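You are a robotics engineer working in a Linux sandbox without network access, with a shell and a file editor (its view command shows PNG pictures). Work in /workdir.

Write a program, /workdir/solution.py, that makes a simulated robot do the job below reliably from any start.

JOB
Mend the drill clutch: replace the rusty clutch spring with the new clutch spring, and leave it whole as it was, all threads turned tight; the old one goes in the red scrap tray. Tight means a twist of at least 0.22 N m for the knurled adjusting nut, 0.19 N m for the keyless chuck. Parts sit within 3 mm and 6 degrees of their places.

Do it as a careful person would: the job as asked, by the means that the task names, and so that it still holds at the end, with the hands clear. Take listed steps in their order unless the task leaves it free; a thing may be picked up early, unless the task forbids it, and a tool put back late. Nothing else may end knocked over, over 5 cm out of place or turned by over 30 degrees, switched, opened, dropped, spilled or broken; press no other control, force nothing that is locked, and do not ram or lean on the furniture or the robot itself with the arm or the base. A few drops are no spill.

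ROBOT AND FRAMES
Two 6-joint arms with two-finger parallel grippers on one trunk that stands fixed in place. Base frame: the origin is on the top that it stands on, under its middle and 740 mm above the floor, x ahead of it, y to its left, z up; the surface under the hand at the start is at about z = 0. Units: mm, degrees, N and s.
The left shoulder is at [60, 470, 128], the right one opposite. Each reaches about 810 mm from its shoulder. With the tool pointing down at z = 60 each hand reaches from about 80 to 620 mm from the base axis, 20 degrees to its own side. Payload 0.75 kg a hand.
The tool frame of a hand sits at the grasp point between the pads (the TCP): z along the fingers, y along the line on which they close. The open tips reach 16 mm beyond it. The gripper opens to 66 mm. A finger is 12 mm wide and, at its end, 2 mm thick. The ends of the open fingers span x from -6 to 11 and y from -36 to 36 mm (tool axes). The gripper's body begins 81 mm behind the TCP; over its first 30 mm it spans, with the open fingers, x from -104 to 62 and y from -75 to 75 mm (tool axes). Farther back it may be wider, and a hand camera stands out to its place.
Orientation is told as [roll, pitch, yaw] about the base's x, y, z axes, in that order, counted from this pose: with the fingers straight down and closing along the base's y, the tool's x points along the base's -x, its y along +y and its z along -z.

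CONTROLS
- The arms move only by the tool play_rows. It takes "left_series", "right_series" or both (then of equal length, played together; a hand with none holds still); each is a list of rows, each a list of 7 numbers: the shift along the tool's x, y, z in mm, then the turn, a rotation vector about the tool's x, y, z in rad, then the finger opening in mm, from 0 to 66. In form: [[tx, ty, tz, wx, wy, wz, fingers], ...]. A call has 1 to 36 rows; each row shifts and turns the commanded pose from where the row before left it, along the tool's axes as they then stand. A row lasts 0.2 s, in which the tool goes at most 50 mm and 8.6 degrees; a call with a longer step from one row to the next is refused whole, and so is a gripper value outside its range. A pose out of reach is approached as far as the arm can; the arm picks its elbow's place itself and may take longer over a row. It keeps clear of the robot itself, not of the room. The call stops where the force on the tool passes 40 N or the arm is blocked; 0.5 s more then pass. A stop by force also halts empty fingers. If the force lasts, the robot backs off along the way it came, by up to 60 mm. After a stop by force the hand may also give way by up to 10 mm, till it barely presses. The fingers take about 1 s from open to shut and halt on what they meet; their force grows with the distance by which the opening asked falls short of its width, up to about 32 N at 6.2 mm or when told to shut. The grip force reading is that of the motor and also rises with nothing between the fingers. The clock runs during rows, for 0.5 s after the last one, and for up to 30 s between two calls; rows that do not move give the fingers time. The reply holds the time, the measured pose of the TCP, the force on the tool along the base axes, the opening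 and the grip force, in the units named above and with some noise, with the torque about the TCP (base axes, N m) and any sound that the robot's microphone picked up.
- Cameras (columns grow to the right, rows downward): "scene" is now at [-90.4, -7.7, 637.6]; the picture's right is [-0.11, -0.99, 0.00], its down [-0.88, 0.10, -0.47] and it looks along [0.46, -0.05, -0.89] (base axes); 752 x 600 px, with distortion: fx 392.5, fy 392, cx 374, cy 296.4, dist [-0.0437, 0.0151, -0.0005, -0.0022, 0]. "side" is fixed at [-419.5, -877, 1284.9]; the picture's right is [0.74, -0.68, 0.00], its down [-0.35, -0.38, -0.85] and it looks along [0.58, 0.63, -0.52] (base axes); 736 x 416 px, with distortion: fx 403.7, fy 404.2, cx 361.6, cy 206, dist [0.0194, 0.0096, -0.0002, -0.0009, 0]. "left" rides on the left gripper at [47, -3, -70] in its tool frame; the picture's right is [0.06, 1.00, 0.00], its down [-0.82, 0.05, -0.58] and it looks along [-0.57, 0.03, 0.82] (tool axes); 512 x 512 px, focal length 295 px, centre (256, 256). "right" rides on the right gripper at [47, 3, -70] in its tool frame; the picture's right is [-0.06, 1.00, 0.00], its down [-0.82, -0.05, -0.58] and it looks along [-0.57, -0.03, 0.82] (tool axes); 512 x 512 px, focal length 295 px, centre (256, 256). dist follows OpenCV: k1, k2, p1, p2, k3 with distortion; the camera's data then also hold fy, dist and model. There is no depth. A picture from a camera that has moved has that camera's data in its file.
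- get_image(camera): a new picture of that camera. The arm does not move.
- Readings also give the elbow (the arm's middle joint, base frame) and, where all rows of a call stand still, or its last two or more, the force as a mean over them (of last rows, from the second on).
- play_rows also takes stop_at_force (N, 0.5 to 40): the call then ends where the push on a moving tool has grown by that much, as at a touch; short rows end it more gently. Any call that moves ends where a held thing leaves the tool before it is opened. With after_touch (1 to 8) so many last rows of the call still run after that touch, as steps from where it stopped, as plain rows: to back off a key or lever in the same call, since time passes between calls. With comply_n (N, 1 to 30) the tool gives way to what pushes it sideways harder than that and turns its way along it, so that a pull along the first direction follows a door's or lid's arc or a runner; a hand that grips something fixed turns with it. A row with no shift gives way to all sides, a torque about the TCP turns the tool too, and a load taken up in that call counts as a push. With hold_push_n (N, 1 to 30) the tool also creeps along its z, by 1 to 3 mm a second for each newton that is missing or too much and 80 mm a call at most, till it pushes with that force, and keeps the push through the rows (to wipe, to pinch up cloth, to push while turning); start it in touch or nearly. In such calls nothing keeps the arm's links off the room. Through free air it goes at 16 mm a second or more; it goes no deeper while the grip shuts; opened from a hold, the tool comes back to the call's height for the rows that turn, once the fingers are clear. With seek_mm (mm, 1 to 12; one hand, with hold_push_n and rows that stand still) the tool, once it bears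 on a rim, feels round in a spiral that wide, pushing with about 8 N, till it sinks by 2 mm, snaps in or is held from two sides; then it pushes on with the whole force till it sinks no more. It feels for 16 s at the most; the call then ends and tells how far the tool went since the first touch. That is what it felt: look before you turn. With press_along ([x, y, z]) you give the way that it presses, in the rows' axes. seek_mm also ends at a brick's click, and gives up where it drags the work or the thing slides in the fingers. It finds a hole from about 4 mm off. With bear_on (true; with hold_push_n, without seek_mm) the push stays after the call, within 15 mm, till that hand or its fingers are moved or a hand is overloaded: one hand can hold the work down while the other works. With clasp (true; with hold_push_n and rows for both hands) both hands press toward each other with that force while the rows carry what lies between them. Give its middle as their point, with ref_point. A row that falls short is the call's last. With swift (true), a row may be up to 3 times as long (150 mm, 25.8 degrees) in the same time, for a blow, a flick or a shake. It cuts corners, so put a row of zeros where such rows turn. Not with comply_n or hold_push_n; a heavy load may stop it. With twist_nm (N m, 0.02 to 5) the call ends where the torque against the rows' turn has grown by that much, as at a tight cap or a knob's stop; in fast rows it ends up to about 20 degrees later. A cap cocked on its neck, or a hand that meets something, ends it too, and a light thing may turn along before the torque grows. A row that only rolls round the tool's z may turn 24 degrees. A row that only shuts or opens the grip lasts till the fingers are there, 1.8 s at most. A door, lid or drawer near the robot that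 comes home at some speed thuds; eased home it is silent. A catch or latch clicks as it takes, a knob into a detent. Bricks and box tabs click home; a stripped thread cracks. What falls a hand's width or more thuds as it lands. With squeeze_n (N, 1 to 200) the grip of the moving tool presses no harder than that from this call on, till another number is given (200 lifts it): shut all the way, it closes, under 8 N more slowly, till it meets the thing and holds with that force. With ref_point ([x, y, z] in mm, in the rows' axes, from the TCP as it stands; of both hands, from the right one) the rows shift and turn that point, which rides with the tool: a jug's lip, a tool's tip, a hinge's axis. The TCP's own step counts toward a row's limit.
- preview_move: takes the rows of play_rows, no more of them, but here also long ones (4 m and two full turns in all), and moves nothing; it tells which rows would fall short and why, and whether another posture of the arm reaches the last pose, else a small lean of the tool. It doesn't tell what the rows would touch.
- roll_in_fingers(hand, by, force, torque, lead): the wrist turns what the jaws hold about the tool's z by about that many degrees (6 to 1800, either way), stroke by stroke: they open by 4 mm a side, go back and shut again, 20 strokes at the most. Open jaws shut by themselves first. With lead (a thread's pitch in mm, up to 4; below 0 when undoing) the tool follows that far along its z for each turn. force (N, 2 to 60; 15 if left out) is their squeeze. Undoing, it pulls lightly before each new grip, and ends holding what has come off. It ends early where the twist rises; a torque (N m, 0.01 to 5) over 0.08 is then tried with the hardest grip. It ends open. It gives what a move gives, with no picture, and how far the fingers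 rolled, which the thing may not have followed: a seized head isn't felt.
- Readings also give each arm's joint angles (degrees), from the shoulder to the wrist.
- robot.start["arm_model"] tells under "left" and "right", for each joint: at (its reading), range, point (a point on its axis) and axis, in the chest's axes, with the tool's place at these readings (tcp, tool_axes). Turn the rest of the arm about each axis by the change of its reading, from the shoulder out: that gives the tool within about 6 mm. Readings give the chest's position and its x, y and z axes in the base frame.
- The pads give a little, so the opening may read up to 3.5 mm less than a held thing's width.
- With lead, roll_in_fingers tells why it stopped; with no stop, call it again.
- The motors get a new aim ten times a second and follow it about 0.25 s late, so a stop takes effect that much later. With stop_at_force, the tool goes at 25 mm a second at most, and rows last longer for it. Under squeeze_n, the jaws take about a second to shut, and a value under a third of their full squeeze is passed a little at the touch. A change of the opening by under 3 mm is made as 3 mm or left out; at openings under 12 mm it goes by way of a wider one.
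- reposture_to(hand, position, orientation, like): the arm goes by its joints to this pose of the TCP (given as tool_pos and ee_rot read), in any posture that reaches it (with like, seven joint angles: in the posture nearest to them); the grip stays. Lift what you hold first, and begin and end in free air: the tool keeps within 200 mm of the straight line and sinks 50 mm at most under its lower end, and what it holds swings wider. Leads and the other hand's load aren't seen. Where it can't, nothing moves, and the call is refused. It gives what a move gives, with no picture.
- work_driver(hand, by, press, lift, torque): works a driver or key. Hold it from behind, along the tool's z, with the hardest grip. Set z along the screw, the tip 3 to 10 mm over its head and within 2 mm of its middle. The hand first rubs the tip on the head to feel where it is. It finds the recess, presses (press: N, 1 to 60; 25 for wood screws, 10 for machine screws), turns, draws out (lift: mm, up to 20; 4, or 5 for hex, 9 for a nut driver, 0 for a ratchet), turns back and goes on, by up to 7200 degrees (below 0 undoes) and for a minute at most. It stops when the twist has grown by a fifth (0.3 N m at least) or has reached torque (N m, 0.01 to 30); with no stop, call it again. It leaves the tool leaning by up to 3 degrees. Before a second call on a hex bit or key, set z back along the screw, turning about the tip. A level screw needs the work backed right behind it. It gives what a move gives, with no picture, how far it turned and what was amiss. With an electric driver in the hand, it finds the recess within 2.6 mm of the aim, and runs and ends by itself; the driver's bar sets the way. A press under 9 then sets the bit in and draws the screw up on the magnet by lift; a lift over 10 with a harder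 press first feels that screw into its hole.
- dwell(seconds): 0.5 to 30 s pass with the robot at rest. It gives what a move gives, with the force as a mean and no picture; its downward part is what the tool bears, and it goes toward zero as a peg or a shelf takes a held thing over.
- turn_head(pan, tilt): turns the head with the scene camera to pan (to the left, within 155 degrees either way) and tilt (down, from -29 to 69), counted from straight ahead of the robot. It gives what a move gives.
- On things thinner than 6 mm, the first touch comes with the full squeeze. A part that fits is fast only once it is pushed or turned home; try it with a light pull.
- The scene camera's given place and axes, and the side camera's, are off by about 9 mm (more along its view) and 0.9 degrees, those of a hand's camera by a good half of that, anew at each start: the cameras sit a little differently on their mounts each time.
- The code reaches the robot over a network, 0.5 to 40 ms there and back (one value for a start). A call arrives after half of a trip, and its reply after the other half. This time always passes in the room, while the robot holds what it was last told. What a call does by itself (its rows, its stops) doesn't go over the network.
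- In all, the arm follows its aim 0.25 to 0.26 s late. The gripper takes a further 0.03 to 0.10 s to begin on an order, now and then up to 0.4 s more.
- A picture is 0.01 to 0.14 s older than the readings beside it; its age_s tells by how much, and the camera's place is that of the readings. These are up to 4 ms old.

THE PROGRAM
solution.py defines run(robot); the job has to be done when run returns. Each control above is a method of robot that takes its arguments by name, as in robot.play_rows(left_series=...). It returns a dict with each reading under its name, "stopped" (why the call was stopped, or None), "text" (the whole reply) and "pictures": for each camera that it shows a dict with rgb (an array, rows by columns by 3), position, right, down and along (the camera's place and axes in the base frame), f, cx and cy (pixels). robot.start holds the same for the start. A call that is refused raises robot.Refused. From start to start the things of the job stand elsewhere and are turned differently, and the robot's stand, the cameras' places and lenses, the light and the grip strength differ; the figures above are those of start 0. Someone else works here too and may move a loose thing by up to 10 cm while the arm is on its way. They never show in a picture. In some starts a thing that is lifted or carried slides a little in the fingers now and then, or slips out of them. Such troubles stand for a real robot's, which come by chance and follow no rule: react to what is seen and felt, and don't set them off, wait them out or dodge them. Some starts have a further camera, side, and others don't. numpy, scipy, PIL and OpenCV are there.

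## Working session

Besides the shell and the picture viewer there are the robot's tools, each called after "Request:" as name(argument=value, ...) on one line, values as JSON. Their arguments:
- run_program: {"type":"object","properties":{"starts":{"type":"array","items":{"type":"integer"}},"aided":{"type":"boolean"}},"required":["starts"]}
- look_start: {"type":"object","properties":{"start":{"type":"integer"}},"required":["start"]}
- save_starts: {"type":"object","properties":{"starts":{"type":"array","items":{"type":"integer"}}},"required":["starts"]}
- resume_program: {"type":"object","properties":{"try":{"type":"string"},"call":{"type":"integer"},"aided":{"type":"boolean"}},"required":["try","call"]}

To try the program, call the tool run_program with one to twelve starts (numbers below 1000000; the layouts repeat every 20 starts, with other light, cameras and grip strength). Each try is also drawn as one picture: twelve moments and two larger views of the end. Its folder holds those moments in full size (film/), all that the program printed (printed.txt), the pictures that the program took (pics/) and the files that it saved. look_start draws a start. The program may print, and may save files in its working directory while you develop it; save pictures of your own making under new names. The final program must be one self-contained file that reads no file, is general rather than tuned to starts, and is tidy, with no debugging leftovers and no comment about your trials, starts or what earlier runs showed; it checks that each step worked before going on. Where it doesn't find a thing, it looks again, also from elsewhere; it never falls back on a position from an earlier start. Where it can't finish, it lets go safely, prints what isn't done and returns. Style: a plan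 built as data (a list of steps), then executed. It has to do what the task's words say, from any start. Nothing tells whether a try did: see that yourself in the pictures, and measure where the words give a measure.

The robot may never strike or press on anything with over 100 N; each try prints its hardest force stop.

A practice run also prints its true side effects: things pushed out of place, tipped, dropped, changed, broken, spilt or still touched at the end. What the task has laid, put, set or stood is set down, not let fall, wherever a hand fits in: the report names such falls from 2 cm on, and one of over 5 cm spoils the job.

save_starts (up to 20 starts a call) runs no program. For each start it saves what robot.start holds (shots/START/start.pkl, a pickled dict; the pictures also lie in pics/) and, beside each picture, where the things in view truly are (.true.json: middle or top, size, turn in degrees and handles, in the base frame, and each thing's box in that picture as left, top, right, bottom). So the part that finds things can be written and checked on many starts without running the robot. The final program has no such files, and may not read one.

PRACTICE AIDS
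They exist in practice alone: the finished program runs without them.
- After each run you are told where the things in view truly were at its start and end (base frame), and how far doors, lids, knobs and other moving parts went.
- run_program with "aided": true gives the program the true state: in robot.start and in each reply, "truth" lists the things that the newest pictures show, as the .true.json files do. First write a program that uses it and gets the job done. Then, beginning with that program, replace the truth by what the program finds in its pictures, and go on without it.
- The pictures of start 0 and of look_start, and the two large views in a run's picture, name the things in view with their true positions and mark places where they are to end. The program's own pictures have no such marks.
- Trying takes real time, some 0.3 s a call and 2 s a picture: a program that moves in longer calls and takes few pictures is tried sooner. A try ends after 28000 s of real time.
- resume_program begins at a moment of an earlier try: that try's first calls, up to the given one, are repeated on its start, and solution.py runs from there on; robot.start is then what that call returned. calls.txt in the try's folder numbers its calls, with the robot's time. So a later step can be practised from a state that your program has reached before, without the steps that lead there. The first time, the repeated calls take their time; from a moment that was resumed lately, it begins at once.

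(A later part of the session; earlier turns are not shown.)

```bash
cd /workdir; cat src/e_cell.py dev/harness.py dev/lib.py dev/v.py dev/n.sh dev/ed.py dev/build.py dev/replay.py
```

```text
# ---------------------------------------------------------------- the workplace

BENCH = grid(np.arange(-250, 751, 10), np.arange(-750, 751, 10), [0])
UNKNOWN_HEIGHT = 200.0
VIEW_HEIGHT = 290.0
LOOSE_THING_RANGE = 130.0
TRAY_YAWS = range(0, 180, 15)


class Cell:
    """The robot, and what it has found out about the things around it."""

    def __init__(self, robot):
        self.robot = robot
        self.arms = [Arm(self, side) for side in ('left', 'right')]
        self.worker = self.active = None
        self.drill = None
        self.places = {}  # the pose of each tray, and of each part that is not in a hand
        self.bare = np.zeros(len(BENCH), bool)
        self.heard = ''

    def call(self, name, **arguments):
        try:
            reply = getattr(self.robot, name)(**arguments)
        except self.robot.Refused as refusal:
            raise Mishap(f'{name} was refused: {refusal}') from None
        if name != 'get_image':
            for arm in self.arms:
                arm.read(reply)
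        self.heard += ''.join(line for line in reply['text'].splitlines() if 'heard' in line)
        return reply

    def picture(self, camera):
        return Picture(self.call('get_image', camera=camera)['pictures'][camera])

    # What is where

    def position(self, thing):
        return self.places[thing][:3, 3]

    def axis(self, z):
        return apply(self.drill, z * UP)

    def on_spindle(self, thing):
        return thing in self.places and self.position(thing)[2] > 100

    def holder(self, part):
        return next((arm for arm in self.arms if arm.part is part), None)

    @property
    def top(self):
        return max([SPINDLE_TOP] + [self.position(part)[2] + part.height
                                    for part in self.places if self.on_spindle(part)])

    def learn_bench(self, picture):
        self.bare |= picture.share('green', BENCH[:, None]) > 0.8

    def obstacles(self, ignored=()):
        """Points on all that may stand on the bench: the known things, and what was not seen."""
        heights = np.where(self.bare, -1.0, UNKNOWN_HEIGHT)
        solids = [(solid, self.drill) for solid in DRILL]
        solids += [(thing.body, place) for thing, place in self.places.items()]
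        for solid, place in solids:
            heights[solid.covers(apply(inverse(place), BENCH), 25)] = -1
        for solid, place in solids:
            if not any(solid is thing.body for thing in ignored):
                under = solid.covers(apply(inverse(place), BENCH), 4)
                heights[under] = np.maximum(heights[under], apply(place, solid.vertices)[:, 2].max())
        return cKDTree(np.vstack([BENCH[heights > z] + z * UP for z in range(0, 200, 15)]))

    def best_grip(self, arm, spots, lean=0.0, ignored=(), costs=0.0):
        """The spot for the fingertips, and the roll, that leave the open hand most room."""
        rolls = np.arange(-90, 91, 15)
        hands = np.array([[apply(arm.hand_pose(spot, roll, lean), OPEN_HAND) for roll in rolls]
                          for spot in spots])
        room = self.obstacles(ignored).query(hands, distance_upper_bound=35)[0].min(2)
        merit = np.minimum(room, 35) - 0.05 * np.abs(rolls) - np.reshape(costs, (-1, 1))
        spot, roll = np.unravel_index(merit.argmax(), merit.shape)
        note('best grip', spots[spot], rolls[roll], room[spot, roll]) #DEV
        return spots[spot], rolls[roll]

    def parking_spot(self, arm, part):
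        """A free place near the drill for a part's foot, and the roll to set it down with."""
        spots = BENCH[self.bare & (BENCH[:, :2] % 20 == 10).all(1)]
        radius = apart(spots, apply(arm.stand, arm.shoulder))
        spots = spots[(radius > 195) & (radius < 450)]
        for thing in self.places:
            spots = spots[apart(spots, self.position(thing)) > (110 if isinstance(thing, Tray) else 75)]
        if not len(spots):
            raise Failure(f'no room was seen for the {part.name}')
        room = np.minimum(self.obstacles().query(spots)[0], 90)
        tips, roll = self.best_grip(arm, spots + part.tips * UP,
                                    costs=0.03 * apart(spots, self.axis(0)) - 0.15 * room)
        return at_height(tips, 0), roll

    def carrier(self, *places):
        """The arm that reaches these places with the least lean, and that lean."""
        arm = min(self.arms, key=lambda arm: (max(map(arm.lean_for, places)),
                                              apart(places[0], arm.shoulder)))
        return arm, max(map(arm.lean_for, places))

    # Getting about

    def use(self, arm):
        """Clear the way for an arm, and calibrate it on the drill if that is yet to be done."""
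        for other in self.arms:
            if other is not arm:
                self.rest(other)
        if len(arm.drill_fixes) < 3:
            self.calibrate(arm)

    def rest(self, arm):
        home = at_height(arm.shoulder, 310) + [240, 0, 0]
        if np.linalg.norm(apply(arm.tool, FINGERTIPS) - home) > 40:
            self.travel(arm, arm.hand_pose(home))

    def calibrate(self, arm):
        """Look at the drill, and at the bench on both sides of it, from several postures."""
        stations = ((220, 0, 0), (200, 35, 0), (200, -35, 0), (330, 0, 30), (400, 0, -30),
                    (300, 20, -20), (300, -20, 20), (280, 0, 0), (380, 0, 0))
        for count, (radius, swing, roll) in enumerate(stations, 1):
            tips = arm.shoulder + apply(turn('z', arm.azimuth(self.axis(0)) + swing), [radius, 0, 0])
            self.travel(arm, arm.hand_pose(at_height(tips, VIEW_HEIGHT), roll))
            picture = arm.look()
            if len(arm.drill_fixes) > 1 and not swing:
                for tray in SCRAP_TRAY, SPARES_TRAY:
                    self.spot_tray(picture, tray)
            if count >= 5 and len(arm.drill_fixes) >= 3 and arm.finger_fixes:
                return
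        raise Failure(f'the {arm.side} hand camera did not make out the drill')

    def travel(self, arm, target):
        """Go to a tool pose at a height that clears the drill, unless it is a short hop."""
        here, there = apply(arm.tool, arm.point), apply(target, arm.point)
        level = max(here[2], there[2])
        if apart(here, there) > 25:
            level = max(level, self.top + 15)
        way = [shift(z=level - here[2]) @ arm.tool] * int(level > here[2] + 8)
        way += [shift(z=level - there[2]) @ target] * int(level > there[2] + 8)
        arm.move(*way, target)

    # Looking for things

    def overviews(self):
        """Pictures of the whole bench: those at hand first, then new ones from other places."""
        fixed = [name for name in ('scene', 'side') if name in self.robot.start['pictures']]
        for name in fixed:
            yield Picture(self.robot.start['pictures'][name])
        if 'head pan, tilt' in self.robot.start:
            for pan in 35, -35, 0:
                self.call('turn_head', pan=pan, tilt=58)
                yield self.picture('scene')
        for arm in self.arms:
            self.travel(arm, arm.hand_pose(at_height(arm.shoulder * [1, 0.6, 1], 310) + [150, 0, 0]))
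            yield arm.look()
            self.rest(arm)

    def views(self, arm, near):
        """Hand pictures of the bench: of a place first, then around it ever farther out."""
        shoulder = apply(arm.stand, arm.shoulder)
        first = (60, 0) if arm.part is None else (-25, 0)
        for short, swing in first, (130, 0), (60, 20), (60, -20), (160, 40), (160, -40), (-60, 0):
            radius = np.clip(apart(near, shoulder) - short, 170, 540)
            tips = shoulder + apply(turn('z', arm.azimuth(near) + swing), [radius, 0, 0])
            tips[2] = self.top + 20 if (short, swing) == first else VIEW_HEIGHT
            self.travel(arm, arm.hand_pose(tips))
            yield arm.look()

    def spot_tray(self, picture, tray, reach=LOOSE_THING_RANGE):
        """Look for a tray near its last place, and note where it is if it is seen."""
        places = places_near(self.position(tray), reach, 10)
        score, place = fit_tray(picture, tray, search(picture, tray.marks, places, TRAY_YAWS)[1])
        note('tray', tray.name, round(score, 2), place[:2, 3], wrap(heading(place))) #DEV
        if score > 0.8:
            self.places[tray] = place
        return score > 0.8

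    def floor(self, picture, part, position):
        """The height of what a loose part stands on, told by the colour around it."""
        ring = at_height(position, 0) + circle(part.radius + 8, 0)
        return 0.0 if picture.share('green', ring) > picture.share('coloured', ring) / 2 else TRAY_FLOOR

    def match(self, picture, part, position, slack):
        """The quality of the best match of an upright part near a position, and where it is."""
        quality, found = fit_part(picture, part, inverse(picture.pose) @ shift(*position), slack)
        note('match', part.name, round(quality, 2), position, apply(picture.pose, found[:3, 3]), lambda: show(picture, part, found)) #DEV
        return quality, apply(picture.pose, found[:3, 3])

    def spot_part(self, picture, part, near, reach):
        """Look for a part that stands on the bench or in a tray, and note its place if so."""
        places = places_near(at_height(near, 2), reach, 3)
        for other in self.places:
            if isinstance(other, Part) and other is not part:
                places = places[apart(places, self.position(other)) > other.radius + 10]
        for _ in range(3):
            score, place = search(picture, part.marks, places)
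            note('spot', part.name, round(score, 2), place[:3, 3]) #DEV
            if score < 0.65:
                break
            position = at_height(place[:3, 3], self.floor(picture, part, place[:3, 3]))
            quality, position = self.match(picture, part, position, (10, 10, 0, 0))
            if quality > GOOD_MATCH:
                self.move_record(part, position)
                return True
            places = places[apart(places, place[:3, 3]) > 15]
        return False

    def move_record(self, part, position):
        self.places[part] = pose(self.places.get(part, np.eye(4))[:3, :3], position)

    def find(self, arm, part):
        """Find a loose part again, from as many places as it takes."""
        near = self.position(part)
        for count, picture in enumerate(self.views(arm, near)):
            if self.spot_part(picture, part, near, LOOSE_THING_RANGE if count < 2 else 330):
                for tray in SCRAP_TRAY, SPARES_TRAY:
                    self.spot_tray(picture, tray)
                return
        raise Failure(f'the {part.name} was not found')




# ---- dev harness
import pickle, time, traceback
np.set_printoptions(precision=1, suppress=True, linewidth=220)
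_N = []; _LOG = []; _ST = {'clock': 0, 'pic': -1}; _SHOW = []
def note(*a):
    out = []
    for x in a:
        if callable(x): x = x()
        if x is None: continue
        out.append('%.2f' % x if isinstance(x, float) else str(x))
    _N.append('%6.1f c%-3d p%-3d ' % (_ST['clock'], len(_LOG), _ST['pic']) + ' '.join(out))
def fixerr(arm, camera, picture):
    here = inverse(arm.mount)
    d = apply(camera @ here, arm.point) - apply(picture.pose @ here, arm.point)
    return 'err %s %.2fdeg' % (d, np.degrees(np.linalg.norm(step_between(picture.pose, camera)[3:])))
def show(picture, part, found):
    _SHOW.append((_ST['pic'], part.name, found, picture.pose))
_POSES = {}; _look = Arm.look
def _look2(self):
    p = _look(self); c = self.cell; _ST['cell'] = c
    _POSES[_ST['pic']] = dict(pose=p.pose, side=self.side, mount=self.mount, width=self.width, drill=c.drill, part=self.part and self.part.name, hold=self.hold, places={t.name: v for t, v in c.places.items()}, call=len(_LOG))
    return p
Arm.look = _look2
class _Proxy:
    def __init__(s, r): s._r = r; s.start = r.start; s.Refused = r.Refused
    def __getattr__(s, name):
        def f(**k):
            o = getattr(s._r, name)(**k)
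            _LOG.append((name, k, o)); _ST['clock'] = o.get('clock', _ST['clock'])
            if name == 'get_image': _ST['pic'] += 1
            x = [l for l in o['text'].split('\n') if l and not l.startswith(('left_', 'right_', 'chest', 'clock', 'head', 'left joints', 'right joints', 'stops so far'))]
            if x and name != 'get_image': note('TEXT', x)
            for t in o.get('truth', []):
                if any(w in t['name'] for w in ('chuck', 'collar', 'nut', 'spring')) and _ST.get(t['name']) != (t.get('centre'), t.get('tilt')):
                    _ST[t['name']] = (t.get('centre'), t.get('tilt')); note('    TRUTH', t['name'], t.get('centre'), t.get('foot_top_z'), 'tilt', t.get('tilt'), 'yaw', t.get('yaw'))
            return o
        return f
_run = run
def run(robot):
    t = time.process_time()
    try: _run(_Proxy(robot))
    except Exception: print(traceback.format_exc()[-1200:])
    finally:
        open('notes.txt', 'w').write('\n'.join(_N) + '\n')
        for n, k, o in _LOG:
            for d in o.get('pictures', {}).values(): d['rgb'] = cv2.imencode('.png', np.ascontiguousarray(d['rgb']))[1]
        pickle.dump((robot.start, _LOG, _SHOW, _POSES, _ST['cell'].bare if 'cell' in _ST else None), open('log.pkl', 'wb'))
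        print('clock', _ST['clock'], 'calls', len(_LOG), 'pics', _ST['pic'] + 1, 'cpu %.0f' % (time.process_time() - t))
import sys,pickle,glob,os,time
import numpy as np
np.set_printoptions(precision=2,suppress=True,linewidth=200)
for _f in sorted(glob.glob('/workdir/src/[a-f]_*.py')): exec(compile(open(_f).read(),_f,'exec'))
VERB=False
def note(*a):
    if VERB: print('   ',*[x for x in a if not callable(x)])
from mont import mont
from lay import truth
from data import load
def start(s): return pickle.load(open('/workdir/shots/%d/start.pkl'%s,'rb'))
class FakeCell:
    def __init__(s,st):
        class R: start=st
        s.robot=R; s.drill=None
    def picture(s,side): return Picture(s.data)
def overlay(pic,sets,k=1,rot=True,crop=None):
    im=cv2.resize((255*np.clip(pic.rgb[:,:,::-1]/255,0,1)**.75).astype(np.uint8),None,fx=k,fy=k,interpolation=cv2.INTER_CUBIC)
    for uv,col in sets:
        for p in uv: cv2.circle(im,tuple(int(v) for v in np.round((p+.5)*k-.5)),1,col,-1)
    if crop is not None:
        c,r=crop; im=cv2.getRectSubPix(im,(2*r,2*r),tuple(float(v*k) for v in c))
    return cv2.rotate(im,cv2.ROTATE_180) if rot else im
def rims(pic,part,T):
    P=np.vstack([circle(r,z,48) for r,z in part.rims]); P=P[~part.body.hides(inverse(T)[:3,3],P,-.7)]
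    return pic.project(apply(T,P))
class Run:
    def __init__(s,name):
        s.name=name; d=pickle.load(open('/workdir/runs/%s/log.pkl'%name,'rb')); s.start,s.log,s.show=d[:3]; s.poses=d[3] if len(d)>3 else {}; s.bare=d[4] if len(d)>4 else None
        s.pics=[(i,o['pictures'][k['camera']]) for i,(n,k,o) in enumerate(s.log) if n=='get_image']
    def data(s,p):
        d=dict(s.pics[p][1]); d['rgb']=cv2.imdecode(d['rgb'],1); return d
    def truth(s,p): return {t['name']:t for t in s.log[s.pics[p][0]][2].get('truth',[])}
    def picture(s,p):
        pic=Picture(s.data(p)); m=s.poses.get(p)
        if m:
            pic.pose=m['pose']; view=inverse(m['mount'])
            pic.blockers=[(FINGER_BODY, view@np.diag([1,k,1,1])@shift(y=m['width']/2)) for k in(1,-1)]
        return pic
PARTS={p.name:p for p in(CHUCK,COLLAR,NUT,OLD_SPRING,NEW_SPRING)}
from lib import *
# v.py cols run p p ... [run p ...]
ims=[]
for a in sys.argv[2:]:
    if 'start' in a: R=Run(a); continue
    p=int(a); pic=R.picture(p)
    sets=[(rims(pic,PARTS[n],T),(255,0,255)) for q,n,T,_ in R.show if q==p][-1:]
    im=np.ascontiguousarray(overlay(pic,sets,rot=pic.distortion is None)); cv2.putText(im,R.name[:3]+'_'+R.name[9:]+':'+a,(5,18),0,.6,(0,255,255),2); ims.append(im)
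mont(ims,'/workdir/pics/a.png',int(sys.argv[1]))
#!/bin/bash
# n.sh run from to [exclude-regex]
awk -v a=${2:-0} -v b=${3:-99999} '$1>=a && $1<=b' /workdir/runs/$1/notes.txt | grep -v "joints allow.*\]\"\]$" | grep -v -E "${4:-XXXX}" | sed -E 's/ +/ /g; s/\[ /[/g; s/ \]/]/g; s/"(left|right) joints allow[^"]*",? ?//' | cut -c1-${W:-170}
def sub(f,a,b):
    f='/workdir/src/'+f; s=open(f).read(); assert s.count(a)==1,(f,a,s.count(a)); open(f,'w').write(s.replace(a,b))
def span(f,a,b,new):
    f='/workdir/src/'+f; s=open(f).read(); assert s.count(a)==1,(f,a,s.count(a)); i=s.index(a); j=s.index(b,i+1) if b else len(s); open(f,'w').write(s[:i]+new+s[j:])
A,B,C,D,E,F='a_geom.py b_models.py c_vision.py d_arm.py e_cell.py f_job.py'.split()
import sys,glob
s=''.join(open(f).read().rstrip('\n')+'\n\n\n' for f in sorted(glob.glob('/workdir/src/[a-f]_*.py'))).rstrip('\n')+'\n'
if 'final' in sys.argv: s=''.join(l for l in s.splitlines(True) if not l.rstrip().endswith('#DEV'))
else:
    s+=open('/workdir/dev/harness.py').read()
    for a in sys.argv[1:]: s+=open(a).read()
compile(s,'s','exec'); open('/workdir/solution.py','w').write(s); print(len(s.splitlines()),'lines')
from lib import *
import lib
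class Replay:
    class Refused(Exception): pass
    def __init__(s,R,upto): s.R=R; s.start=R.start; s.i=0; s.upto=upto
    def __getattr__(s,name):
        def f(**k):
            if s.i>=s.upto: raise SystemExit
            n,kk,o=s.R.log[s.i]; s.i+=1
            if n!=name: print('diverged',s.i,n,name); raise SystemExit
            if 'pictures' in o: o=dict(o,pictures={c:dict(d,rgb=cv2.imdecode(d['rgb'],1)) for c,d in o['pictures'].items()})
            return o
        return f
if __name__=='__main__':
    lib.VERB=True
    run(Replay(Run(sys.argv[1]),int(sys.argv[2])))
```

```bash
cd /workdir; python3 dev/build.py
```

```text
1513 lines
```

Request:
run_program(starts=[0,1,6,8,13,18], aided=true)

```text
start 0: the program ran to its end; ended at 718 s after 534 calls; force stops 0; side effects: none; picture: runs/022_start0/film.png
truly, at the start (base frame, mm): clutch spring middle [145.0, 151.0, 12.0], turned -62.0 degrees; clutch collar middle [230.0, 0.0, 154.0], turned -90.0 degrees; keyless chuck middle [230.0, 0.0, 206.0], turned -90.0 degrees; red scrap tray top [240.0, -200.0, 4.0], turned -90.0 degrees; leaflet middle [473.0, 371.0, 133.0], turned -79.0 degrees; scrap tray middle [240.0, -200.0, 13.0], turned -90.0 degrees
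truly, at the end (base frame, mm): clutch spring middle [230.0, 0.0, 148.0], turned 2.0 degrees; knurled adjusting nut middle [230.0, 0.0, 162.0], turned -180.0 degrees; clutch collar middle [230.0, 0.0, 154.0], turned -91.0 degrees; keyless chuck middle [230.0, 0.0, 206.0], turned -83.0 degrees; rusty clutch spring middle [239.0, -201.0, 12.0], turned -134.0 degrees; red scrap tray top [240.0, -200.0, 4.0], turned -90.0 degrees; leaflet middle [473.0, 371.0, 133.0], turned -79.0 degrees; scrap tray middle [240.0, -200.0, 13.0], turned -90.0 degrees
The new spring is in, the drill is whole and tight, and the old spring is scrapped.
clock 717.5 calls 534 pics 66 cpu 30

start 1: the program ran to its end; ended at 543 s after 363 calls; force stops 0; side effects: none; picture: runs/022_start1/film.png
truly, at the start (base frame, mm): clutch spring middle [220.0, 87.0, 12.0], turned -72.0 degrees; clutch collar middle [280.0, -100.0, 154.0], turned -90.0 degrees; keyless chuck middle [280.0, -100.0, 206.0], turned -90.0 degrees; red scrap tray top [290.0, -300.0, 4.0], turned -90.0 degrees; scrap tray middle [290.0, -300.0, 13.0], turned -90.0 degrees
truly, at the end (base frame, mm): clutch spring middle [280.0, -100.0, 148.0], turned -87.0 degrees; clutch collar middle [280.0, -100.0, 154.0], turned -90.0 degrees; keyless chuck middle [280.0, -100.0, 206.0], turned -101.0 degrees; rusty clutch spring middle [289.0, -300.0, 12.0], turned -113.0 degrees; red scrap tray top [290.0, -300.0, 4.0], turned -90.0 degrees; scrap tray middle [290.0, -300.0, 13.0], turned -90.0 degrees
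The new spring is in, the drill is whole and tight, and the old spring is scrapped.
clock 543.4 calls 363 pics 61 cpu 28

start 6: the program ran to its end; ended at 916 s after 705 calls; force stops 0; side effects: none; picture: runs/022_start6/film.png
truly, at the start (base frame, mm): clutch spring middle [128.0, 177.0, 12.0], turned -117.0 degrees; clutch collar middle [130.0, -50.0, 154.0], turned -90.0 degrees; keyless chuck middle [130.0, -50.0, 206.0], turned -90.0 degrees; red scrap tray top [140.0, -250.0, 4.0], turned -90.0 degrees; leaflet middle [408.0, 240.0, 133.0], turned -106.0 degrees; scrap tray middle [140.0, -250.0, 13.0], turned -90.0 degrees
truly, at the end (base frame, mm): clutch spring middle [130.0, -50.0, 148.0], turned -125.0 degrees; clutch collar middle [130.0, -50.0, 154.0], turned -90.0 degrees; keyless chuck middle [130.0, -50.0, 206.0], turned -75.0 degrees; rusty clutch spring middle [140.0, -253.0, 12.0], turned -101.0 degrees; red scrap tray top [140.0, -250.0, 4.0], turned -90.0 degrees; leaflet middle [408.0, 240.0, 133.0], turned -106.0 degrees
The new spring is in, the drill is whole and tight, and the old spring is scrapped.
clock 915.8 calls 705 pics 67 cpu 33

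start 8: the program ran to its end; ended at 567 s after 388 calls; force stops 0; side effects: none; picture: runs/022_start8/film.png
truly, at the start (base frame, mm): clutch spring middle [407.0, 96.0, 12.0], turned -115.0 degrees; clutch collar middle [280.0, -100.0, 154.0], turned -90.0 degrees; keyless chuck middle [280.0, -100.0, 206.0], turned -90.0 degrees; red scrap tray top [290.0, -300.0, 4.0], turned -90.0 degrees; scrap tray middle [290.0, -300.0, 13.0], turned -90.0 degrees
truly, at the end (base frame, mm): clutch spring middle [280.0, -99.0, 148.0], turned -124.0 degrees; clutch collar middle [280.0, -100.0, 154.0], turned -90.0 degrees; keyless chuck middle [280.0, -100.0, 206.0], turned -92.0 degrees; rusty clutch spring middle [290.0, -302.0, 12.0], turned -113.0 degrees; red scrap tray top [290.0, -300.0, 4.0], turned -90.0 degrees; scrap tray middle [290.0, -300.0, 13.0], turned -90.0 degrees
The new spring is in, the drill is whole and tight, and the old spring is scrapped.
clock 567.1 calls 388 pics 66 cpu 31

start 13: the program ran to its end; ended at 253 s after 148 calls; force stops 3, the hardest at 40 N; side effects: none; picture: runs/022_start13/film.png
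truly, at the start (base frame, mm): clutch spring middle [202.0, 156.0, 12.0], turned -93.0 degrees; clutch collar middle [280.0, 0.0, 154.0], turned -90.0 degrees; keyless chuck middle [280.0, 0.0, 206.0], turned -90.0 degrees; red scrap tray top [290.0, -200.0, 4.0], turned -90.0 degrees; leaflet middle [499.0, 336.0, 133.0], turned -100.0 degrees; scrap tray middle [290.0, -200.0, 13.0], turned -90.0 degrees
truly, at the end (base frame, mm): clutch spring middle [202.0, 156.0, 12.0], turned -93.0 degrees; knurled adjusting nut middle [461.0, -84.0, 12.0], turned 12.0 degrees; clutch collar middle [447.0, -247.0, 20.0], turned -128.0 degrees; keyless chuck middle [131.0, -148.0, 32.0], turned -89.0 degrees; rusty clutch spring middle [280.0, 0.0, 148.0], turned -90.0 degrees; red scrap tray top [290.0, -200.0, 4.0], turned -90.0 degrees; scrap tray middle [290.0, -200.0, 13.0], turned -90.0 degrees; leaflet middle [499.0, 336.0, 133.0], turned -100.0 degrees; spares tray middle [202.0, 156.0, 6.0], turned -93.0 degrees
Setback: the right arm was stopped: stopped in row 3 (right hand): the held thing left the tool; the commanded pose is now the measured one.
Setback: the right arm was stopped: stopped in row 16 (right hand): the force on the tool passed its limit at 40 N (the readings are from after the stop); the commanded pose is now the measured one.
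Setback: the right arm was stopped: stopped in row 10 (right hand): the force on the tool passed its limit at 40 N (the readings are from after the stop); the commanded pose is now the measured one.
Setback: the right arm was stopped: stopped in row 10 (right hand): the force on the tool passed its limit at 40 N (the readings are from after the stop); the commanded pose is now the measured one.
Could not set the nut aside: it went wrong again and again.
Not done: set the nut aside; put the rusty spring in the scrap tray; put the new spring on; put the nut on; screw the nut tight; put the collar on; press the collar home; put the chuck on; screw the chuck tight; clear the hands.
clock 253.1 calls 148 pics 21 cpu 13

start 18: the program ran to its end; ended at 3330 s after 3258 calls; force stops 0; side effects: none; picture: runs/022_start18/film.png
truly, at the start (base frame, mm): clutch spring middle [118.0, 312.0, 12.0], turned -66.0 degrees; clutch collar middle [180.0, 100.0, 154.0], turned -90.0 degrees; keyless chuck middle [180.0, 100.0, 206.0], turned -90.0 degrees; red scrap tray top [190.0, -100.0, 4.0], turned -90.0 degrees; leaflet middle [576.0, 276.0, 133.0], turned -89.0 degrees; spares tray middle [118.0, 312.0, 6.0], turned -66.0 degrees
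truly, at the end (base frame, mm): clutch spring middle [179.0, 101.0, 148.0], turned -26.0 degrees; knurled adjusting nut middle [180.0, 99.0, 162.0], turned 65.0 degrees; clutch collar middle [31.0, 188.0, 20.0], turned -114.0 degrees; rusty clutch spring middle [182.0, -97.0, 12.0], turned -51.0 degrees; red scrap tray top [190.0, -100.0, 4.0], turned -90.0 degrees; scrap tray middle [190.0, -100.0, 13.0], turned -90.0 degrees; spares tray middle [118.0, 312.0, 6.0], turned -66.0 degrees; leaflet middle [576.0, 276.0, 133.0], turned -89.0 degrees
Setback: the adjusting nut turns without getting tight.
Setback: the adjusting nut turns without getting tight.
Setback: the adjusting nut turns without getting tight.
Setback: the adjusting nut turns without getting tight.
Could not screw the nut tight: it went wrong again and again.
Not done: screw the nut tight; put the collar on; press the collar home; put the chuck on; screw the chuck tight; clear the hands.
clock 3330.3 calls 3258 pics 44 cpu 40
```

```bash
cd /workdir; for s in 0 1 6 8 18; do echo == $s; grep -E "=====|MISHAP" runs/022_start$s/notes.txt | awk '{printf "%s:%s %s %s | ", $1,$5,$6,$7}'; echo; done; cat runs/022_start18/printed.txt | tail -5; ls runs/022_start18
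```

```text
== 0
0.0:find the drill | 0.0:unscrew the chuck | 85.1:set the chuck | 99.5:pull the collar | 125.1:unscrew the adjusting | 212.1:set the nut | 228.9:put the rusty | 258.0:put the new | 309.4:put the nut | 343.6:screw the nut | 446.4:put the collar | 475.2:press the collar | 482.6:put the chuck | 511.6:screw the chuck | 712.3:clear the hands | 
== 1
0.0:find the drill | 0.0:unscrew the chuck | 80.5:set the chuck | 94.8:pull the collar | 116.7:unscrew the adjusting | 203.3:set the nut | 216.8:put the rusty | 242.0:put the new | 272.3:put the nut | 298.8:screw the nut | 399.0:put the collar | 425.8:press the collar | 434.6:put the chuck | 460.1:screw the chuck | 538.7:clear the hands | 
== 6
0.0:find the drill | 0.0:unscrew the chuck | 87.6:set the chuck | 104.2:pull the collar | 149.1:unscrew the adjusting | 247.2:set the nut | 264.5:put the rusty | 299.8:put the new | 336.1:put the nut | 370.8:screw the nut | 485.7:put the collar | 521.0:press the collar | 545.1:put the chuck | 576.5:screw the chuck | 910.1:clear the hands | 
== 8
0.0:find the drill | 0.0:unscrew the chuck | 85.4:set the chuck | 99.1:pull the collar | 121.5:unscrew the adjusting | 207.5:set the nut | 220.8:put the rusty | 244.9:put the new | 291.9:put the nut | 325.1:screw the nut | 423.6:put the collar | 450.9:press the collar | 459.0:put the chuck | 488.9:screw the chuck | 562.4:clear the hands | 
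== 18
0.0:find the drill | 0.0:unscrew the chuck | 84.8:set the chuck | 98.8:pull the collar | 123.4:unscrew the adjusting | 208.2:set the nut | 224.4:put the rusty | 253.2:put the new | 288.4:put the nut | 316.2:screw the nut | 1047.1:the adjusting nut | 1809.7:the adjusting nut | 2570.7:the adjusting nut | 3329.2:the adjusting nut | 
Setback: the adjusting nut turns without getting tight.
Setback: the adjusting nut turns without getting tight.
Could not screw the nut tight: it went wrong again and again.
Not done: screw the nut tight; put the collar on; press the collar home; put the chuck on; screw the chuck tight; clear the hands.
clock 3330.3 calls 3258 pics 44 cpu 40
calls.txt
film
film.png
log.pkl
notes.txt
pics
printed.txt
solution.py
```

```bash
cd /workdir; t=$(grep "screw the nut tight" runs/022_start18/notes.txt | head -1 | awk '{print $1}'); echo $t; W=200 dev/n.sh 022_start18 $t 520 "move|drill |TEXT|TRUTH (clutch|keyless|rusty)" | head -120
```

```text
316.2
 316.2 c206 p38 TRUTH knurled adjusting nut [180.0, 100.0, 162.0] [156.0, 168.0] tilt 0 yaw -180.00
 316.2 c206 p38 fingers 59.60 59.80 [164.7 95.5 163.4]
 316.2 c207 p39 match adjusting nut 0.47 [163. 93. 168.] [162.6 95.5 157.4]
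 316.2 c207 p39 ===== screw the nut tight
 317.2 c208 p39 fingers 59.60 59.80 [164.7 95.6 163.4]
 318.0 c210 p40 match adjusting nut 0.49 [163. 93. 168.] [163. 93.8 157.2]
 322.0 c215 p40 fingers 59.60 59.80 [163. 92.4 159.3]
 324.3 c216 p40 roll left 160.00 158.70 [163.1 92.8 159.] [-0. -0.1 0. -0. 0. 1.3] w 59.80 T 0.02
 325.9 c217 p40 fingers 0 39.10 [163. 92.8 159.]
 328.2 c218 p40 TRUTH knurled adjusting nut [181.0, 100.0, 162.0] [156.0, 168.0] tilt 0 yaw 17.00
 328.2 c218 p40 roll left -4.07 -4.20 [163.5 92.9 158.8] [-0. -0. 0. 0.1 0. 0.2] w 39.10 T 0.07
 329.2 c219 p40 roll left -9.07 -9.50 [163.7 93.1 158.8] [-0.1 -0.1 0.1 0. -0. 0.4] w 39.10 T 0.01
 330.1 c220 p40 roll left -14.07 -14.70 [163.6 93. 158.8] [-0.1 -0. 0.1 0.1 -0. 0.6] w 39.10 T 0.03
 331.0 c221 p40 roll left -19.07 -19.60 [163.6 93. 158.8] [-0.1 -0. 0.1 0.1 -0. 0.6] w 39.10 T 0.02
 332.0 c222 p40 roll left -24.07 -24.70 [163.6 93.1 158.8] [-0.1 0. -0. 0. 0.1 0.6] w 39.10 T 0.00
 332.9 c223 p40 roll left -29.07 -29.80 [163.7 93.2 158.8] [-0.1 0. 0. 0. 0. 0.7] w 39.10 T -0.02
 333.8 c224 p40 roll left -34.07 -34.80 [163.7 93.2 158.8] [-0.1 0. 0. 0. -0. 0.7] w 39.10 T 0.02
 334.7 c225 p40 roll left -39.07 -39.90 [163.6 93.2 158.8] [-0.1 0. 0. 0.1 0. 0.8] w 39.10 T -0.04
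 335.7 c226 p40 TRUTH knurled adjusting nut [180.0, 100.0, 162.0] [156.0, 168.0] tilt 0 yaw -24.00
 335.7 c226 p40 roll left -44.07 -44.90 [163.6 93.3 158.8] [-0.1 0. 0. 0. -0. 0.8] w 39.10 T 0.04
 336.6 c227 p40 roll left -49.07 -49.50 [163.7 93.5 158.8] [-0.1 0. 0. 0. -0.1 0.4] w 39.10 T -0.01
 337.5 c228 p40 TRUTH knurled adjusting nut [181.0, 100.0, 162.0] [156.0, 168.0] tilt 0 yaw -34.00
 337.5 c228 p40 roll left -54.07 -54.70 [163.8 93.5 158.7] [-0.1 0.1 -0.1 0.1 0.1 0.6] w 39.10 T 0.03
 338.4 c229 p40 TRUTH knurled adjusting nut [180.0, 100.0, 162.0] [156.0, 168.0] tilt 0 yaw -38.00
 338.4 c229 p40 roll left -59.07 -59.60 [163.7 93.4 158.7] [-0.1 0.1 -0. 0. 0. 0.5] w 39.10 T 0.00
 339.4 c230 p40 roll left -64.07 -65.10 [163.6 93.4 158.7] [-0.1 0.1 -0.1 0.1 0.1 1.] w 39.10 T 0.03
 340.3 c231 p40 roll left -69.07 -69.90 [163.6 93.4 158.7] [-0.1 0. -0. 0. 0. 0.8] w 39.10 T 0.00
 341.3 c232 p40 roll left -74.07 -74.60 [163.6 93.5 158.7] [-0.1 0.1 -0.1 0. 0.1 0.6] w 39.10 T 0.03
 342.2 c233 p40 TRUTH knurled adjusting nut [180.0, 101.0, 162.0] [156.0, 168.0] tilt 0 yaw -59.00
 342.2 c233 p40 roll left -79.07 -79.80 [163.6 93.5 158.7] [-0.1 0.1 -0.1 0. 0.1 0.8] w 39.10 T 0.01
 343.2 c234 p40 roll left -84.07 -85.00 [163.5 93.5 158.7] [-0.1 0.1 -0.1 -0. 0.1 0.9] w 39.10 T 0.01
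 344.2 c235 p40 TRUTH knurled adjusting nut [180.0, 100.0, 162.0] [156.0, 168.0] tilt 0 yaw -68.00
 344.2 c235 p40 roll left -89.07 -89.50 [163.5 93.5 158.7] [-0.1 0.1 -0.1 0.1 0.1 0.5] w 39.10 T -0.01
 345.1 c236 p40 TRUTH knurled adjusting nut [180.0, 101.0, 162.0] [156.0, 168.0] tilt 0 yaw -74.00
 345.1 c236 p40 roll left -94.07 -94.60 [163.6 93.5 158.7] [-0.1 0.1 -0.1 0.1 0.1 0.6] w 39.10 T 0.00
 346.0 c237 p40 TRUTH knurled adjusting nut [181.0, 100.0, 162.0] [156.0, 168.0] tilt 0 yaw -78.00
 346.0 c237 p40 roll left -99.07 -99.60 [163.9 93.3 158.7] [-0.1 0.1 -0.1 0.1 0.1 0.5] w 39.10 T 0.02
 346.9 c238 p40 roll left -104.07 -104.50 [163.9 93. 158.7] [-0.1 0.1 -0.1 0. 0.3 0.4] w 39.10 T 0.06
 347.9 c239 p40 TRUTH knurled adjusting nut [180.0, 100.0, 162.0] [156.0, 168.0] tilt 0 yaw -89.00
 347.9 c239 p40 roll left -109.07 -109.70 [163.9 93. 158.9] [-0.1 0.2 -0.2 -0. 0.4 0.6] w 39.10 T 0.04
 348.8 c240 p40 roll left -114.07 -114.50 [163.6 92.9 158.9] [-0.1 0.2 -0.1 -0. 0.3 0.4] w 39.10 T 0.03
 349.7 c241 p40 roll left -119.07 -119.70 [163.1 92.8 158.9] [-0.1 0.1 -0.1 -0. 0.3 0.7] w 39.10 T 0.03
 350.7 c242 p40 roll left -124.07 -124.80 [163. 92.9 158.9] [-0. 0.2 -0.2 -0. 0.3 0.7] w 39.10 T 0.05
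 351.6 c243 p40 TRUTH knurled adjusting nut [179.0, 100.0, 162.0] [156.0, 168.0] tilt 0 yaw -109.00
 351.6 c243 p40 roll left -129.07 -129.80 [162.9 92.9 158.9] [-0. 0.2 -0.2 0. 0.3 0.7] w 39.10 T 0.02
 352.5 c244 p40 TRUTH knurled adjusting nut [180.0, 100.0, 162.0] [156.0, 168.0] tilt 0 yaw -114.00
 352.5 c244 p40 roll left -134.07 -134.70 [162.9 93. 158.9] [-0. 0.2 -0.2 0. 0.4 0.6] w 39.10 T 0.04
 353.4 c245 p40 TRUTH knurled adjusting nut [179.0, 100.0, 162.0] [156.0, 168.0] tilt 0 yaw -119.00
 353.4 c245 p40 roll left -139.07 -139.90 [162.9 93.1 158.9] [-0. 0.2 -0.2 0. 0.3 0.8] w 39.10 T 0.01
 354.4 c246 p40 roll left -144.07 -144.60 [162.8 93.1 158.9] [-0. 0.2 -0.3 -0.1 0.4 0.5] w 39.10 T 0.05
 355.3 c247 p40 roll left -149.07 -149.40 [162.8 93. 158.9] [-0. 0.3 -0.3 -0.1 0.4 0.4] w 39.10 T 0.05
 356.2 c248 p40 TRUTH knurled adjusting nut [180.0, 101.0, 162.0] [156.0, 168.0] tilt 0 yaw -134.00
 356.2 c248 p40 roll left -154.07 -154.90 [163.4 93.3 159.] [-0.1 0.3 -0.3 0. 0.4 0.8] w 39.10 T 0.01
 357.1 c249 p40 roll left -159.07 -159.60 [163.3 93.3 159.] [-0. 0.3 -0.3 0.1 0.4 0.5] w 39.10 T -0.01
 358.1 c250 p40 roll left -164.07 -164.70 [163.2 93.3 159.] [-0. 0.3 -0.3 0. 0.4 0.6] w 39.10 T 0.03
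 359.0 c251 p40 roll left -169.07 -169.60 [163.1 93.3 158.9] [-0. 0.2 -0.3 0. 0.3 0.5] w 39.10 T 0.04
 360.1 c252 p40 fingers 59.60 59.00 [163.2 93.3 158.9]
 364.0 c253 p40 roll left 160.00 158.60 [163.4 93.8 159.3] [-0.1 0.2 -0.2 -0. 0.1 1.4] w 59.00 T -0.02
 365.7 c254 p40 TRUTH knurled adjusting nut [181.0, 100.0, 162.0] [156.0, 168.0] tilt 0 yaw -149.00
 365.7 c254 p40 fingers 0 38.60 [163.6 93.3 159.4]
 366.6 c255 p40 TRUTH knurled adjusting nut [180.0, 101.0, 162.0] [156.0, 168.0] tilt 0 yaw -154.00
 366.6 c255 p40 roll left 155.00 154.30 [163.2 93.4 159.5] [-0.1 0.3 -0.2 -0. 0.2 0.7] w 38.60 T -0.02
 367.5 c256 p40 TRUTH knurled adjusting nut [180.0, 100.0, 162.0] [156.0, 168.0] tilt 0 yaw -159.00
 367.5 c256 p40 roll left 150.00 149.30 [163.1 92.7 159.1] [0. 0.2 -0.1 -0. 0.3 0.7] w 38.60 T 0.02
 368.5 c257 p40 roll left 145.00 144.00 [163.4 93.2 159.1] [-0.1 0.2 -0.1 -0. 0.2 1.] w 38.60 T 0.03
 369.4 c258 p40 TRUTH knurled adjusting nut [181.0, 100.0, 162.0] [156.0, 168.0] tilt 0 yaw -169.00
 369.4 c258 p40 roll left 140.00 139.30 [163.7 93.2 159.1] [-0.1 0.2 -0.1 -0. 0.2 0.7] w 38.60 T 0.02
 370.3 c259 p40 TRUTH knurled adjusting nut [180.0, 100.0, 162.0] [156.0, 168.0] tilt 0 yaw -174.00
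 370.3 c259 p40 roll left 135.00 134.30 [163.7 93. 159.1] [-0.1 0.1 -0.1 -0. 0.2 0.7] w 38.60 T 0.01
 371.2 c260 p40 roll left 130.00 129.10 [163.7 93.1 159.1] [-0.1 0.2 -0.1 -0.1 0.2 0.9] w 38.60 T 0.03
 372.2 c261 p40 roll left 125.00 124.30 [163.7 93.1 159.1] [-0.1 0.1 -0.1 -0.1 0.2 0.7] w 38.60 T -0.02
 373.1 c262 p40 TRUTH knurled adjusting nut [181.0, 100.0, 162.0] [156.0, 168.0] tilt 0 yaw 171.00
 373.1 c262 p40 roll left 120.00 119.50 [163.8 93.1 159.1] [-0.1 0.1 -0.1 0. 0.2 0.5] w 38.60 T 0.07
 374.0 c263 p40 TRUTH knurled adjusting nut [180.0, 100.0, 162.0] [156.0, 168.0] tilt 0 yaw 166.00
 374.0 c263 p40 roll left 115.00 114.40 [163.5 93.3 159.1] [-0.1 0.2 -0.1 -0.1 0.1 0.6] w 38.60 T 0.01
 374.9 c264 p40 roll left 110.00 109.60 [163.5 93.2 159.1] [-0.1 0.1 -0.1 -0.1 0.1 0.4] w 38.60 T 0.04
 375.9 c265 p40 roll left 105.00 104.40 [163.6 93.1 159.1] [-0. 0.2 -0.1 0. 0.2 0.6] w 38.60 T 0.01
 376.8 c266 p40 roll left 100.00 99.50 [163.5 93.2 159.1] [-0.1 0.2 -0.1 -0.1 0.2 0.5] w 38.60 T -0.02
 377.7 c267 p40 TRUTH knurled adjusting nut [181.0, 100.0, 162.0] [156.0, 168.0] tilt 0 yaw 146.00
 377.7 c267 p40 roll left 95.00 94.40 [163.8 93.1 159.1] [-0.1 0.1 -0.1 -0.1 0.2 0.6] w 38.60 T 0.01
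 378.7 c268 p40 TRUTH knurled adjusting nut [180.0, 100.0, 162.0] [156.0, 168.0] tilt 0 yaw 141.00
 378.7 c268 p40 roll left 90.00 89.40 [163.5 93.2 159.1] [-0.1 0.2 -0.1 -0.1 0.2 0.6] w 38.60 T 0.02
 379.6 c269 p40 roll left 85.00 84.10 [163.7 93. 159.1] [-0.1 0.2 -0.1 -0.1 0.2 0.9] w 38.60 T 0.02
 380.6 c270 p40 roll left 80.00 79.40 [163.5 93.2 159.1] [-0.1 0.2 -0.1 -0.1 0.2 0.6] w 38.60 T 0.04
 381.5 c271 p40 TRUTH knurled adjusting nut [181.0, 100.0, 162.0] [156.0, 168.0] tilt 0 yaw 126.00
 381.5 c271 p40 roll left 75.00 74.40 [163.8 93. 159.] [-0.1 0.1 -0.1 -0. 0.2 0.6] w 38.60 T 0.00
 382.6 c272 p40 TRUTH knurled adjusting nut [180.0, 101.0, 162.0] [156.0, 168.0] tilt 0 yaw 121.00
 382.6 c272 p40 roll left 70.00 69.30 [163.5 93.3 159.1] [-0.1 0.2 -0.1 -0.1 0.2 0.7] w 38.60 T 0.02
 383.6 c273 p40 TRUTH knurled adjusting nut [180.0, 100.0, 162.0] [156.0, 168.0] tilt 0 yaw 116.00
 383.6 c273 p40 roll left 65.00 64.50 [163.7 93.1 159.1] [-0.1 0.1 -0.1 -0.1 0.1 0.5] w 38.60 T 0.01
 384.5 c274 p40 roll left 60.00 59.30 [163.6 93. 159.1] [-0.1 0.2 -0.1 -0. 0.2 0.7] w 38.60 T 0.02
 385.6 c275 p40 TRUTH knurled adjusting nut [180.0, 101.0, 162.0] [156.0, 168.0] tilt 0 yaw 106.00
 385.6 c275 p40 roll left 55.00 54.20 [163.5 93.2 159.1] [-0.1 0.1 -0.1 -0. 0.1 0.8] w 38.60 T 0.04
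 386.6 c276 p40 TRUTH knurled adjusting nut [180.0, 100.0, 162.0] [156.0, 168.0] tilt 0 yaw 101.00
 386.6 c276 p40 roll left 50.00 49.40 [163.8 93.1 159.1] [-0.1 0.2 -0.1 -0.1 0.2 0.6] w 38.60 T 0.05
 387.5 c277 p40 TRUTH knurled adjusting nut [180.0, 101.0, 162.0] [156.0, 168.0] tilt 0 yaw 96.00
 387.5 c277 p40 roll left 45.00 44.50 [163.4 93.2 159.1] [-0.1 0.2 -0.1 -0.2 0.1 0.5] w 38.60 T 0.03
 388.4 c278 p40 TRUTH knurled adjusting nut [180.0, 100.0, 162.0] [156.0, 168.0] tilt 0 yaw 91.00
 388.4 c278 p40 roll left 40.00 39.10 [163.5 93. 159.1] [-0.1 0.2 -0.1 -0.1 0.2 0.9] w 38.60 T 0.02
 389.4 c279 p40 roll left 35.00 34.40 [163.7 93.1 159.1] [-0.1 0.2 -0.1 -0. 0.2 0.6] w 38.60 T 0.09
 390.3 c280 p40 roll left 30.00 29.40 [163.6 93. 159.1] [-0. 0.1 -0.1 0. 0.1 0.6] w 38.60 T 0.00
 391.2 c281 p40 roll left 25.00 24.60 [163.5 93. 159.1] [-0. 0.2 -0.1 -0. 0.2 0.4] w 38.60 T 0.04
 392.1 c282 p40 roll left 20.00 19.40 [163.6 93. 159.1] [-0.1 0.2 -0.1 -0. 0.2 0.6] w 38.60 T -0.01
 393.1 c283 p40 roll left 15.00 14.30 [163.5 93.1 159.1] [-0.1 0.2 -0.1 -0. 0.1 0.7] w 38.60 T 0.01
 394.0 c284 p40 roll left 10.00 9.40 [163.6 93. 159.1] [-0.1 0.1 -0. -0. 0.1 0.6] w 38.60 T 0.04
 394.9 c285 p40 TRUTH knurled adjusting nut [180.0, 101.0, 162.0] [156.0, 168.0] tilt 0 yaw 56.00
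 394.9 c285 p40 roll left 5.00 4.30 [163.2 93.3 159.1] [-0. 0.1 -0.1 -0. -0. 0.7] w 38.60 T 0.03
 395.8 c286 p40 roll left 0.00 -0.60 [163.2 93.2 159.] [-0. 0.1 -0. -0. 0. 0.6] w 38.60 T 0.00
 396.8 c287 p40 TRUTH knurled adjusting nut [180.0, 100.0, 162.0] [156.0, 168.0] tilt 0 yaw 46.00
 396.8 c287 p40 roll left -5.00 -5.60 [163.3 93. 159.1] [0. 0.1 -0.1 0.1 0.1 0.6] w 38.60 T 0.03
 397.8 c288 p40 TRUTH knurled adjusting nut [180.0, 101.0, 162.0] [156.0, 168.0] tilt 0 yaw 41.00
 397.8 c288 p40 roll left -10.00 -10.30 [163. 93.2 159.1] [-0. 0.1 -0.1 -0. 0. 0.3] w 38.60 T 0.03
 398.7 c289 p40 TRUTH knurled adjusting nut [180.0, 100.0, 162.0] [156.0, 168.0] tilt 0 yaw 36.00
 398.7 c289 p40 roll left -15.00 -15.30 [163. 92.9 159.1] [0. 0.2 -0.1 0. 0.2 0.3] w 38.60 T -0.01
 399.7 c290 p40 roll left -20.00 -20.50 [162.5 93.2 159.2] [0. 0.2 -0.1 -0.1 0. 0.5] w 38.60 T 0.03
 400.8 c291 p40 roll left -25.00 -25.50 [162.5 93. 159.3] [0. 0.2 -0.1 -0.1 0.1 0.5] w 38.60 T 0.00
 401.7 c292 p40 roll left -30.00 -30.70 [162.4 92.9 159.3] [0.1 0.2 -0.1 -0.1 0.1 0.7] w 38.60 T 0.00
 402.7 c293 p40 TRUTH knurled adjusting nut [180.0, 101.0, 162.0] [156.0, 168.0] tilt 0 yaw 16.00
 402.7 c293 p40 roll left -35.00 -35.70 [162.8 93.3 159.4] [-0. 0.2 -0.1 -0.1 0. 0.7] w 38.60 T 0.03
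 403.6 c294 p40 TRUTH knurled adjusting nut [180.0, 100.0, 162.0] [156.0, 168.0] tilt 0 yaw 11.00
```

```bash
cd /workdir; W=200 dev/n.sh 022_start18 288 317 "drill |TRUTH (clutch collar|keyless|rusty)" | head -80
```

```text
 288.4 c180 p30 TRUTH clutch spring [180.0, 99.0, 148.0] [140.0, 156.0] tilt 0 yaw -71.00
 288.4 c180 p30 fingers 52 52.30 [164.1 87.9 141.8]
 288.4 c181 p31 match new spring 0.52 [163. 93. 140.] [163.5 91.9 138.7]
 288.4 c181 p31 ===== put the nut on
 289.5 c182 p31 fingers 66.00 66.00 [164.2 87.8 142.]
 293.1 c183 p31 move left 15 [244.6 401.5 203.9] miss [4.5 0.1 0.9] [-0.4 -0.8 0.8 -0.2 0. 1.]
 293.1 c184 p32 spot adjusting nut 1.00 [293.5 388.4 2.]
 293.1 c184 p32 match adjusting nut 0.72 [293.5 388.4 0.] [293.5 388.4 -0.]
 293.1 c184 p32 tray scrap tray 0.30 [23.4 -264.6] -6.00
 293.1 c184 p32 tray spares tray 0.57 [116. 325.5] 170.00
 293.1 c184 p32 best grip [293.5 388.4 2.5] -60 30.00
 297.1 c185 p32 move left 15 [298.4 380.9 38.8] miss [4. -4.7 1.8] [0.6 -0.6 1.1 -0.2 -0.4 0.5]
 297.1 c186 p33 match adjusting nut 0.66 [293.5 388.4 -0.] [294.5 388.1 -0.]
 298.3 c187 p33 fingers 59.60 59.00 [298.8 382.5 37.9]
 299.0 c188 p33 move left 1 [301.8 382. 22.6] miss [6.5 -3.3 0.6] [0.3 -1.1 1.5 -0.1 -0.4 0.3]
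 299.7 c189 p33 move left 1 [299.3 383.2 21.] miss [3.9 -2.1 -1.] [0.1 -0.8 0.8 -0.2 0.1 0.5]
 300.4 c190 p33 move left 1 [298. 384. 20.4] miss [2.7 -1.2 -1.6] [0. -0.7 0.5 -0.1 0.2 0.5]
 301.2 c191 p33 move left 1 [296.4 384.4 21.] miss [1. -0.8 -1.] [0. -0.4 0.2 -0.1 0.1 0.5]
 301.2 c192 p34 match adjusting nut 0.58 [294.5 388.1 -0.] [294.1 388.4 -0.]
 302.4 c193 p34 move left 2 [295.7 385.5 4.7] miss [0.8 -0. 0.2] [-0.1 -0.2 0.3 -0.2 -0.3 0.6]
 302.4 c194 p35 match adjusting nut 0.64 [294.1 388.4 -0.] [294.5 387.4 -2.9]
 303.4 c195 p35 move left 1 [296.1 384.1 -0.4] miss [0.7 -0.4 -0.] [0.1 -0.2 0.2 0.2 -0.1 0.4]
 304.6 c196 p35 TRUTH knurled adjusting nut [326.0, 387.0, 6.0] [0.0, 12.0] tilt 0 yaw 175.00
 304.6 c196 p35 fingers 0 38.60 [295.4 384. -1.9]
 305.9 c197 p35 TRUTH knurled adjusting nut [327.0, 387.0, 31.0] [25.0, 37.0] tilt 0 yaw 175.00
 305.9 c197 p35 move left 4 [294.9 387.3 21.8] miss [0.4 -0.1 -0.4] [0.1 -0.3 0.3 0.1 -0.4 0.3]
 305.9 c198 p36 hold adjusting nut 0.66 [3. -0. 18.3] change [0.6 -0. -1.3] -0.71
 310.5 c199 p36 TRUTH knurled adjusting nut [179.0, 101.0, 209.0] [202.0, 215.0] tilt 1 yaw -179.00
 310.5 c199 p36 move left 18 [161.7 93.5 199.8] miss [-1.3 0.5 2.8] [0.1 0.2 0.3 -0.1 -0.5 0.9]
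 310.5 c200 p37 hold adjusting nut 0.63 [3.6 -0. 17.6] change [-0.6 -0. 0.7] 0.69
 311.6 c201 p37 TRUTH knurled adjusting nut [180.0, 101.0, 201.0] [194.0, 207.0] tilt 0 yaw -179.00
 311.6 c201 p37 move left 1 [163.3 94.3 192.2] miss [0.3 1.3 1.2] [-0.1 0.1 0.1 0.1 -0.3 0.8]
 312.3 c202 p37 TRUTH knurled adjusting nut [179.0, 100.0, 199.0] [193.0, 205.0] tilt 0 yaw -179.00
 312.3 c202 p37 move left 1 [162.5 93.3 190.8] miss [-0.5 0.3 -0.2] [-0. 0.2 -0.3 -0.1 0.2 0.8]
 312.3 c203 p38 hold adjusting nut 0.61 [3.6 -0. 17.5] change [-0. -0. 0.1] 0.14
 314.4 c204 p38 TRUTH knurled adjusting nut [180.0, 104.0, 172.0] [166.0, 178.0] tilt 1 yaw -179.00
 314.4 c204 p38 move left 6 [162.4 96.9 163.8] miss [-0.6 3.9 -3.2] [-0.2 0.1 -0.8 -0.2 -0. 1.1]
 316.2 c206 p38 TRUTH knurled adjusting nut [180.0, 100.0, 162.0] [156.0, 168.0] tilt 0 yaw -180.00
 316.2 c206 p38 fingers 59.60 59.80 [164.7 95.5 163.4]
 316.2 c207 p39 match adjusting nut 0.47 [163. 93. 168.] [162.6 95.5 157.4]
 316.2 c207 p39 ===== screw the nut tight
```

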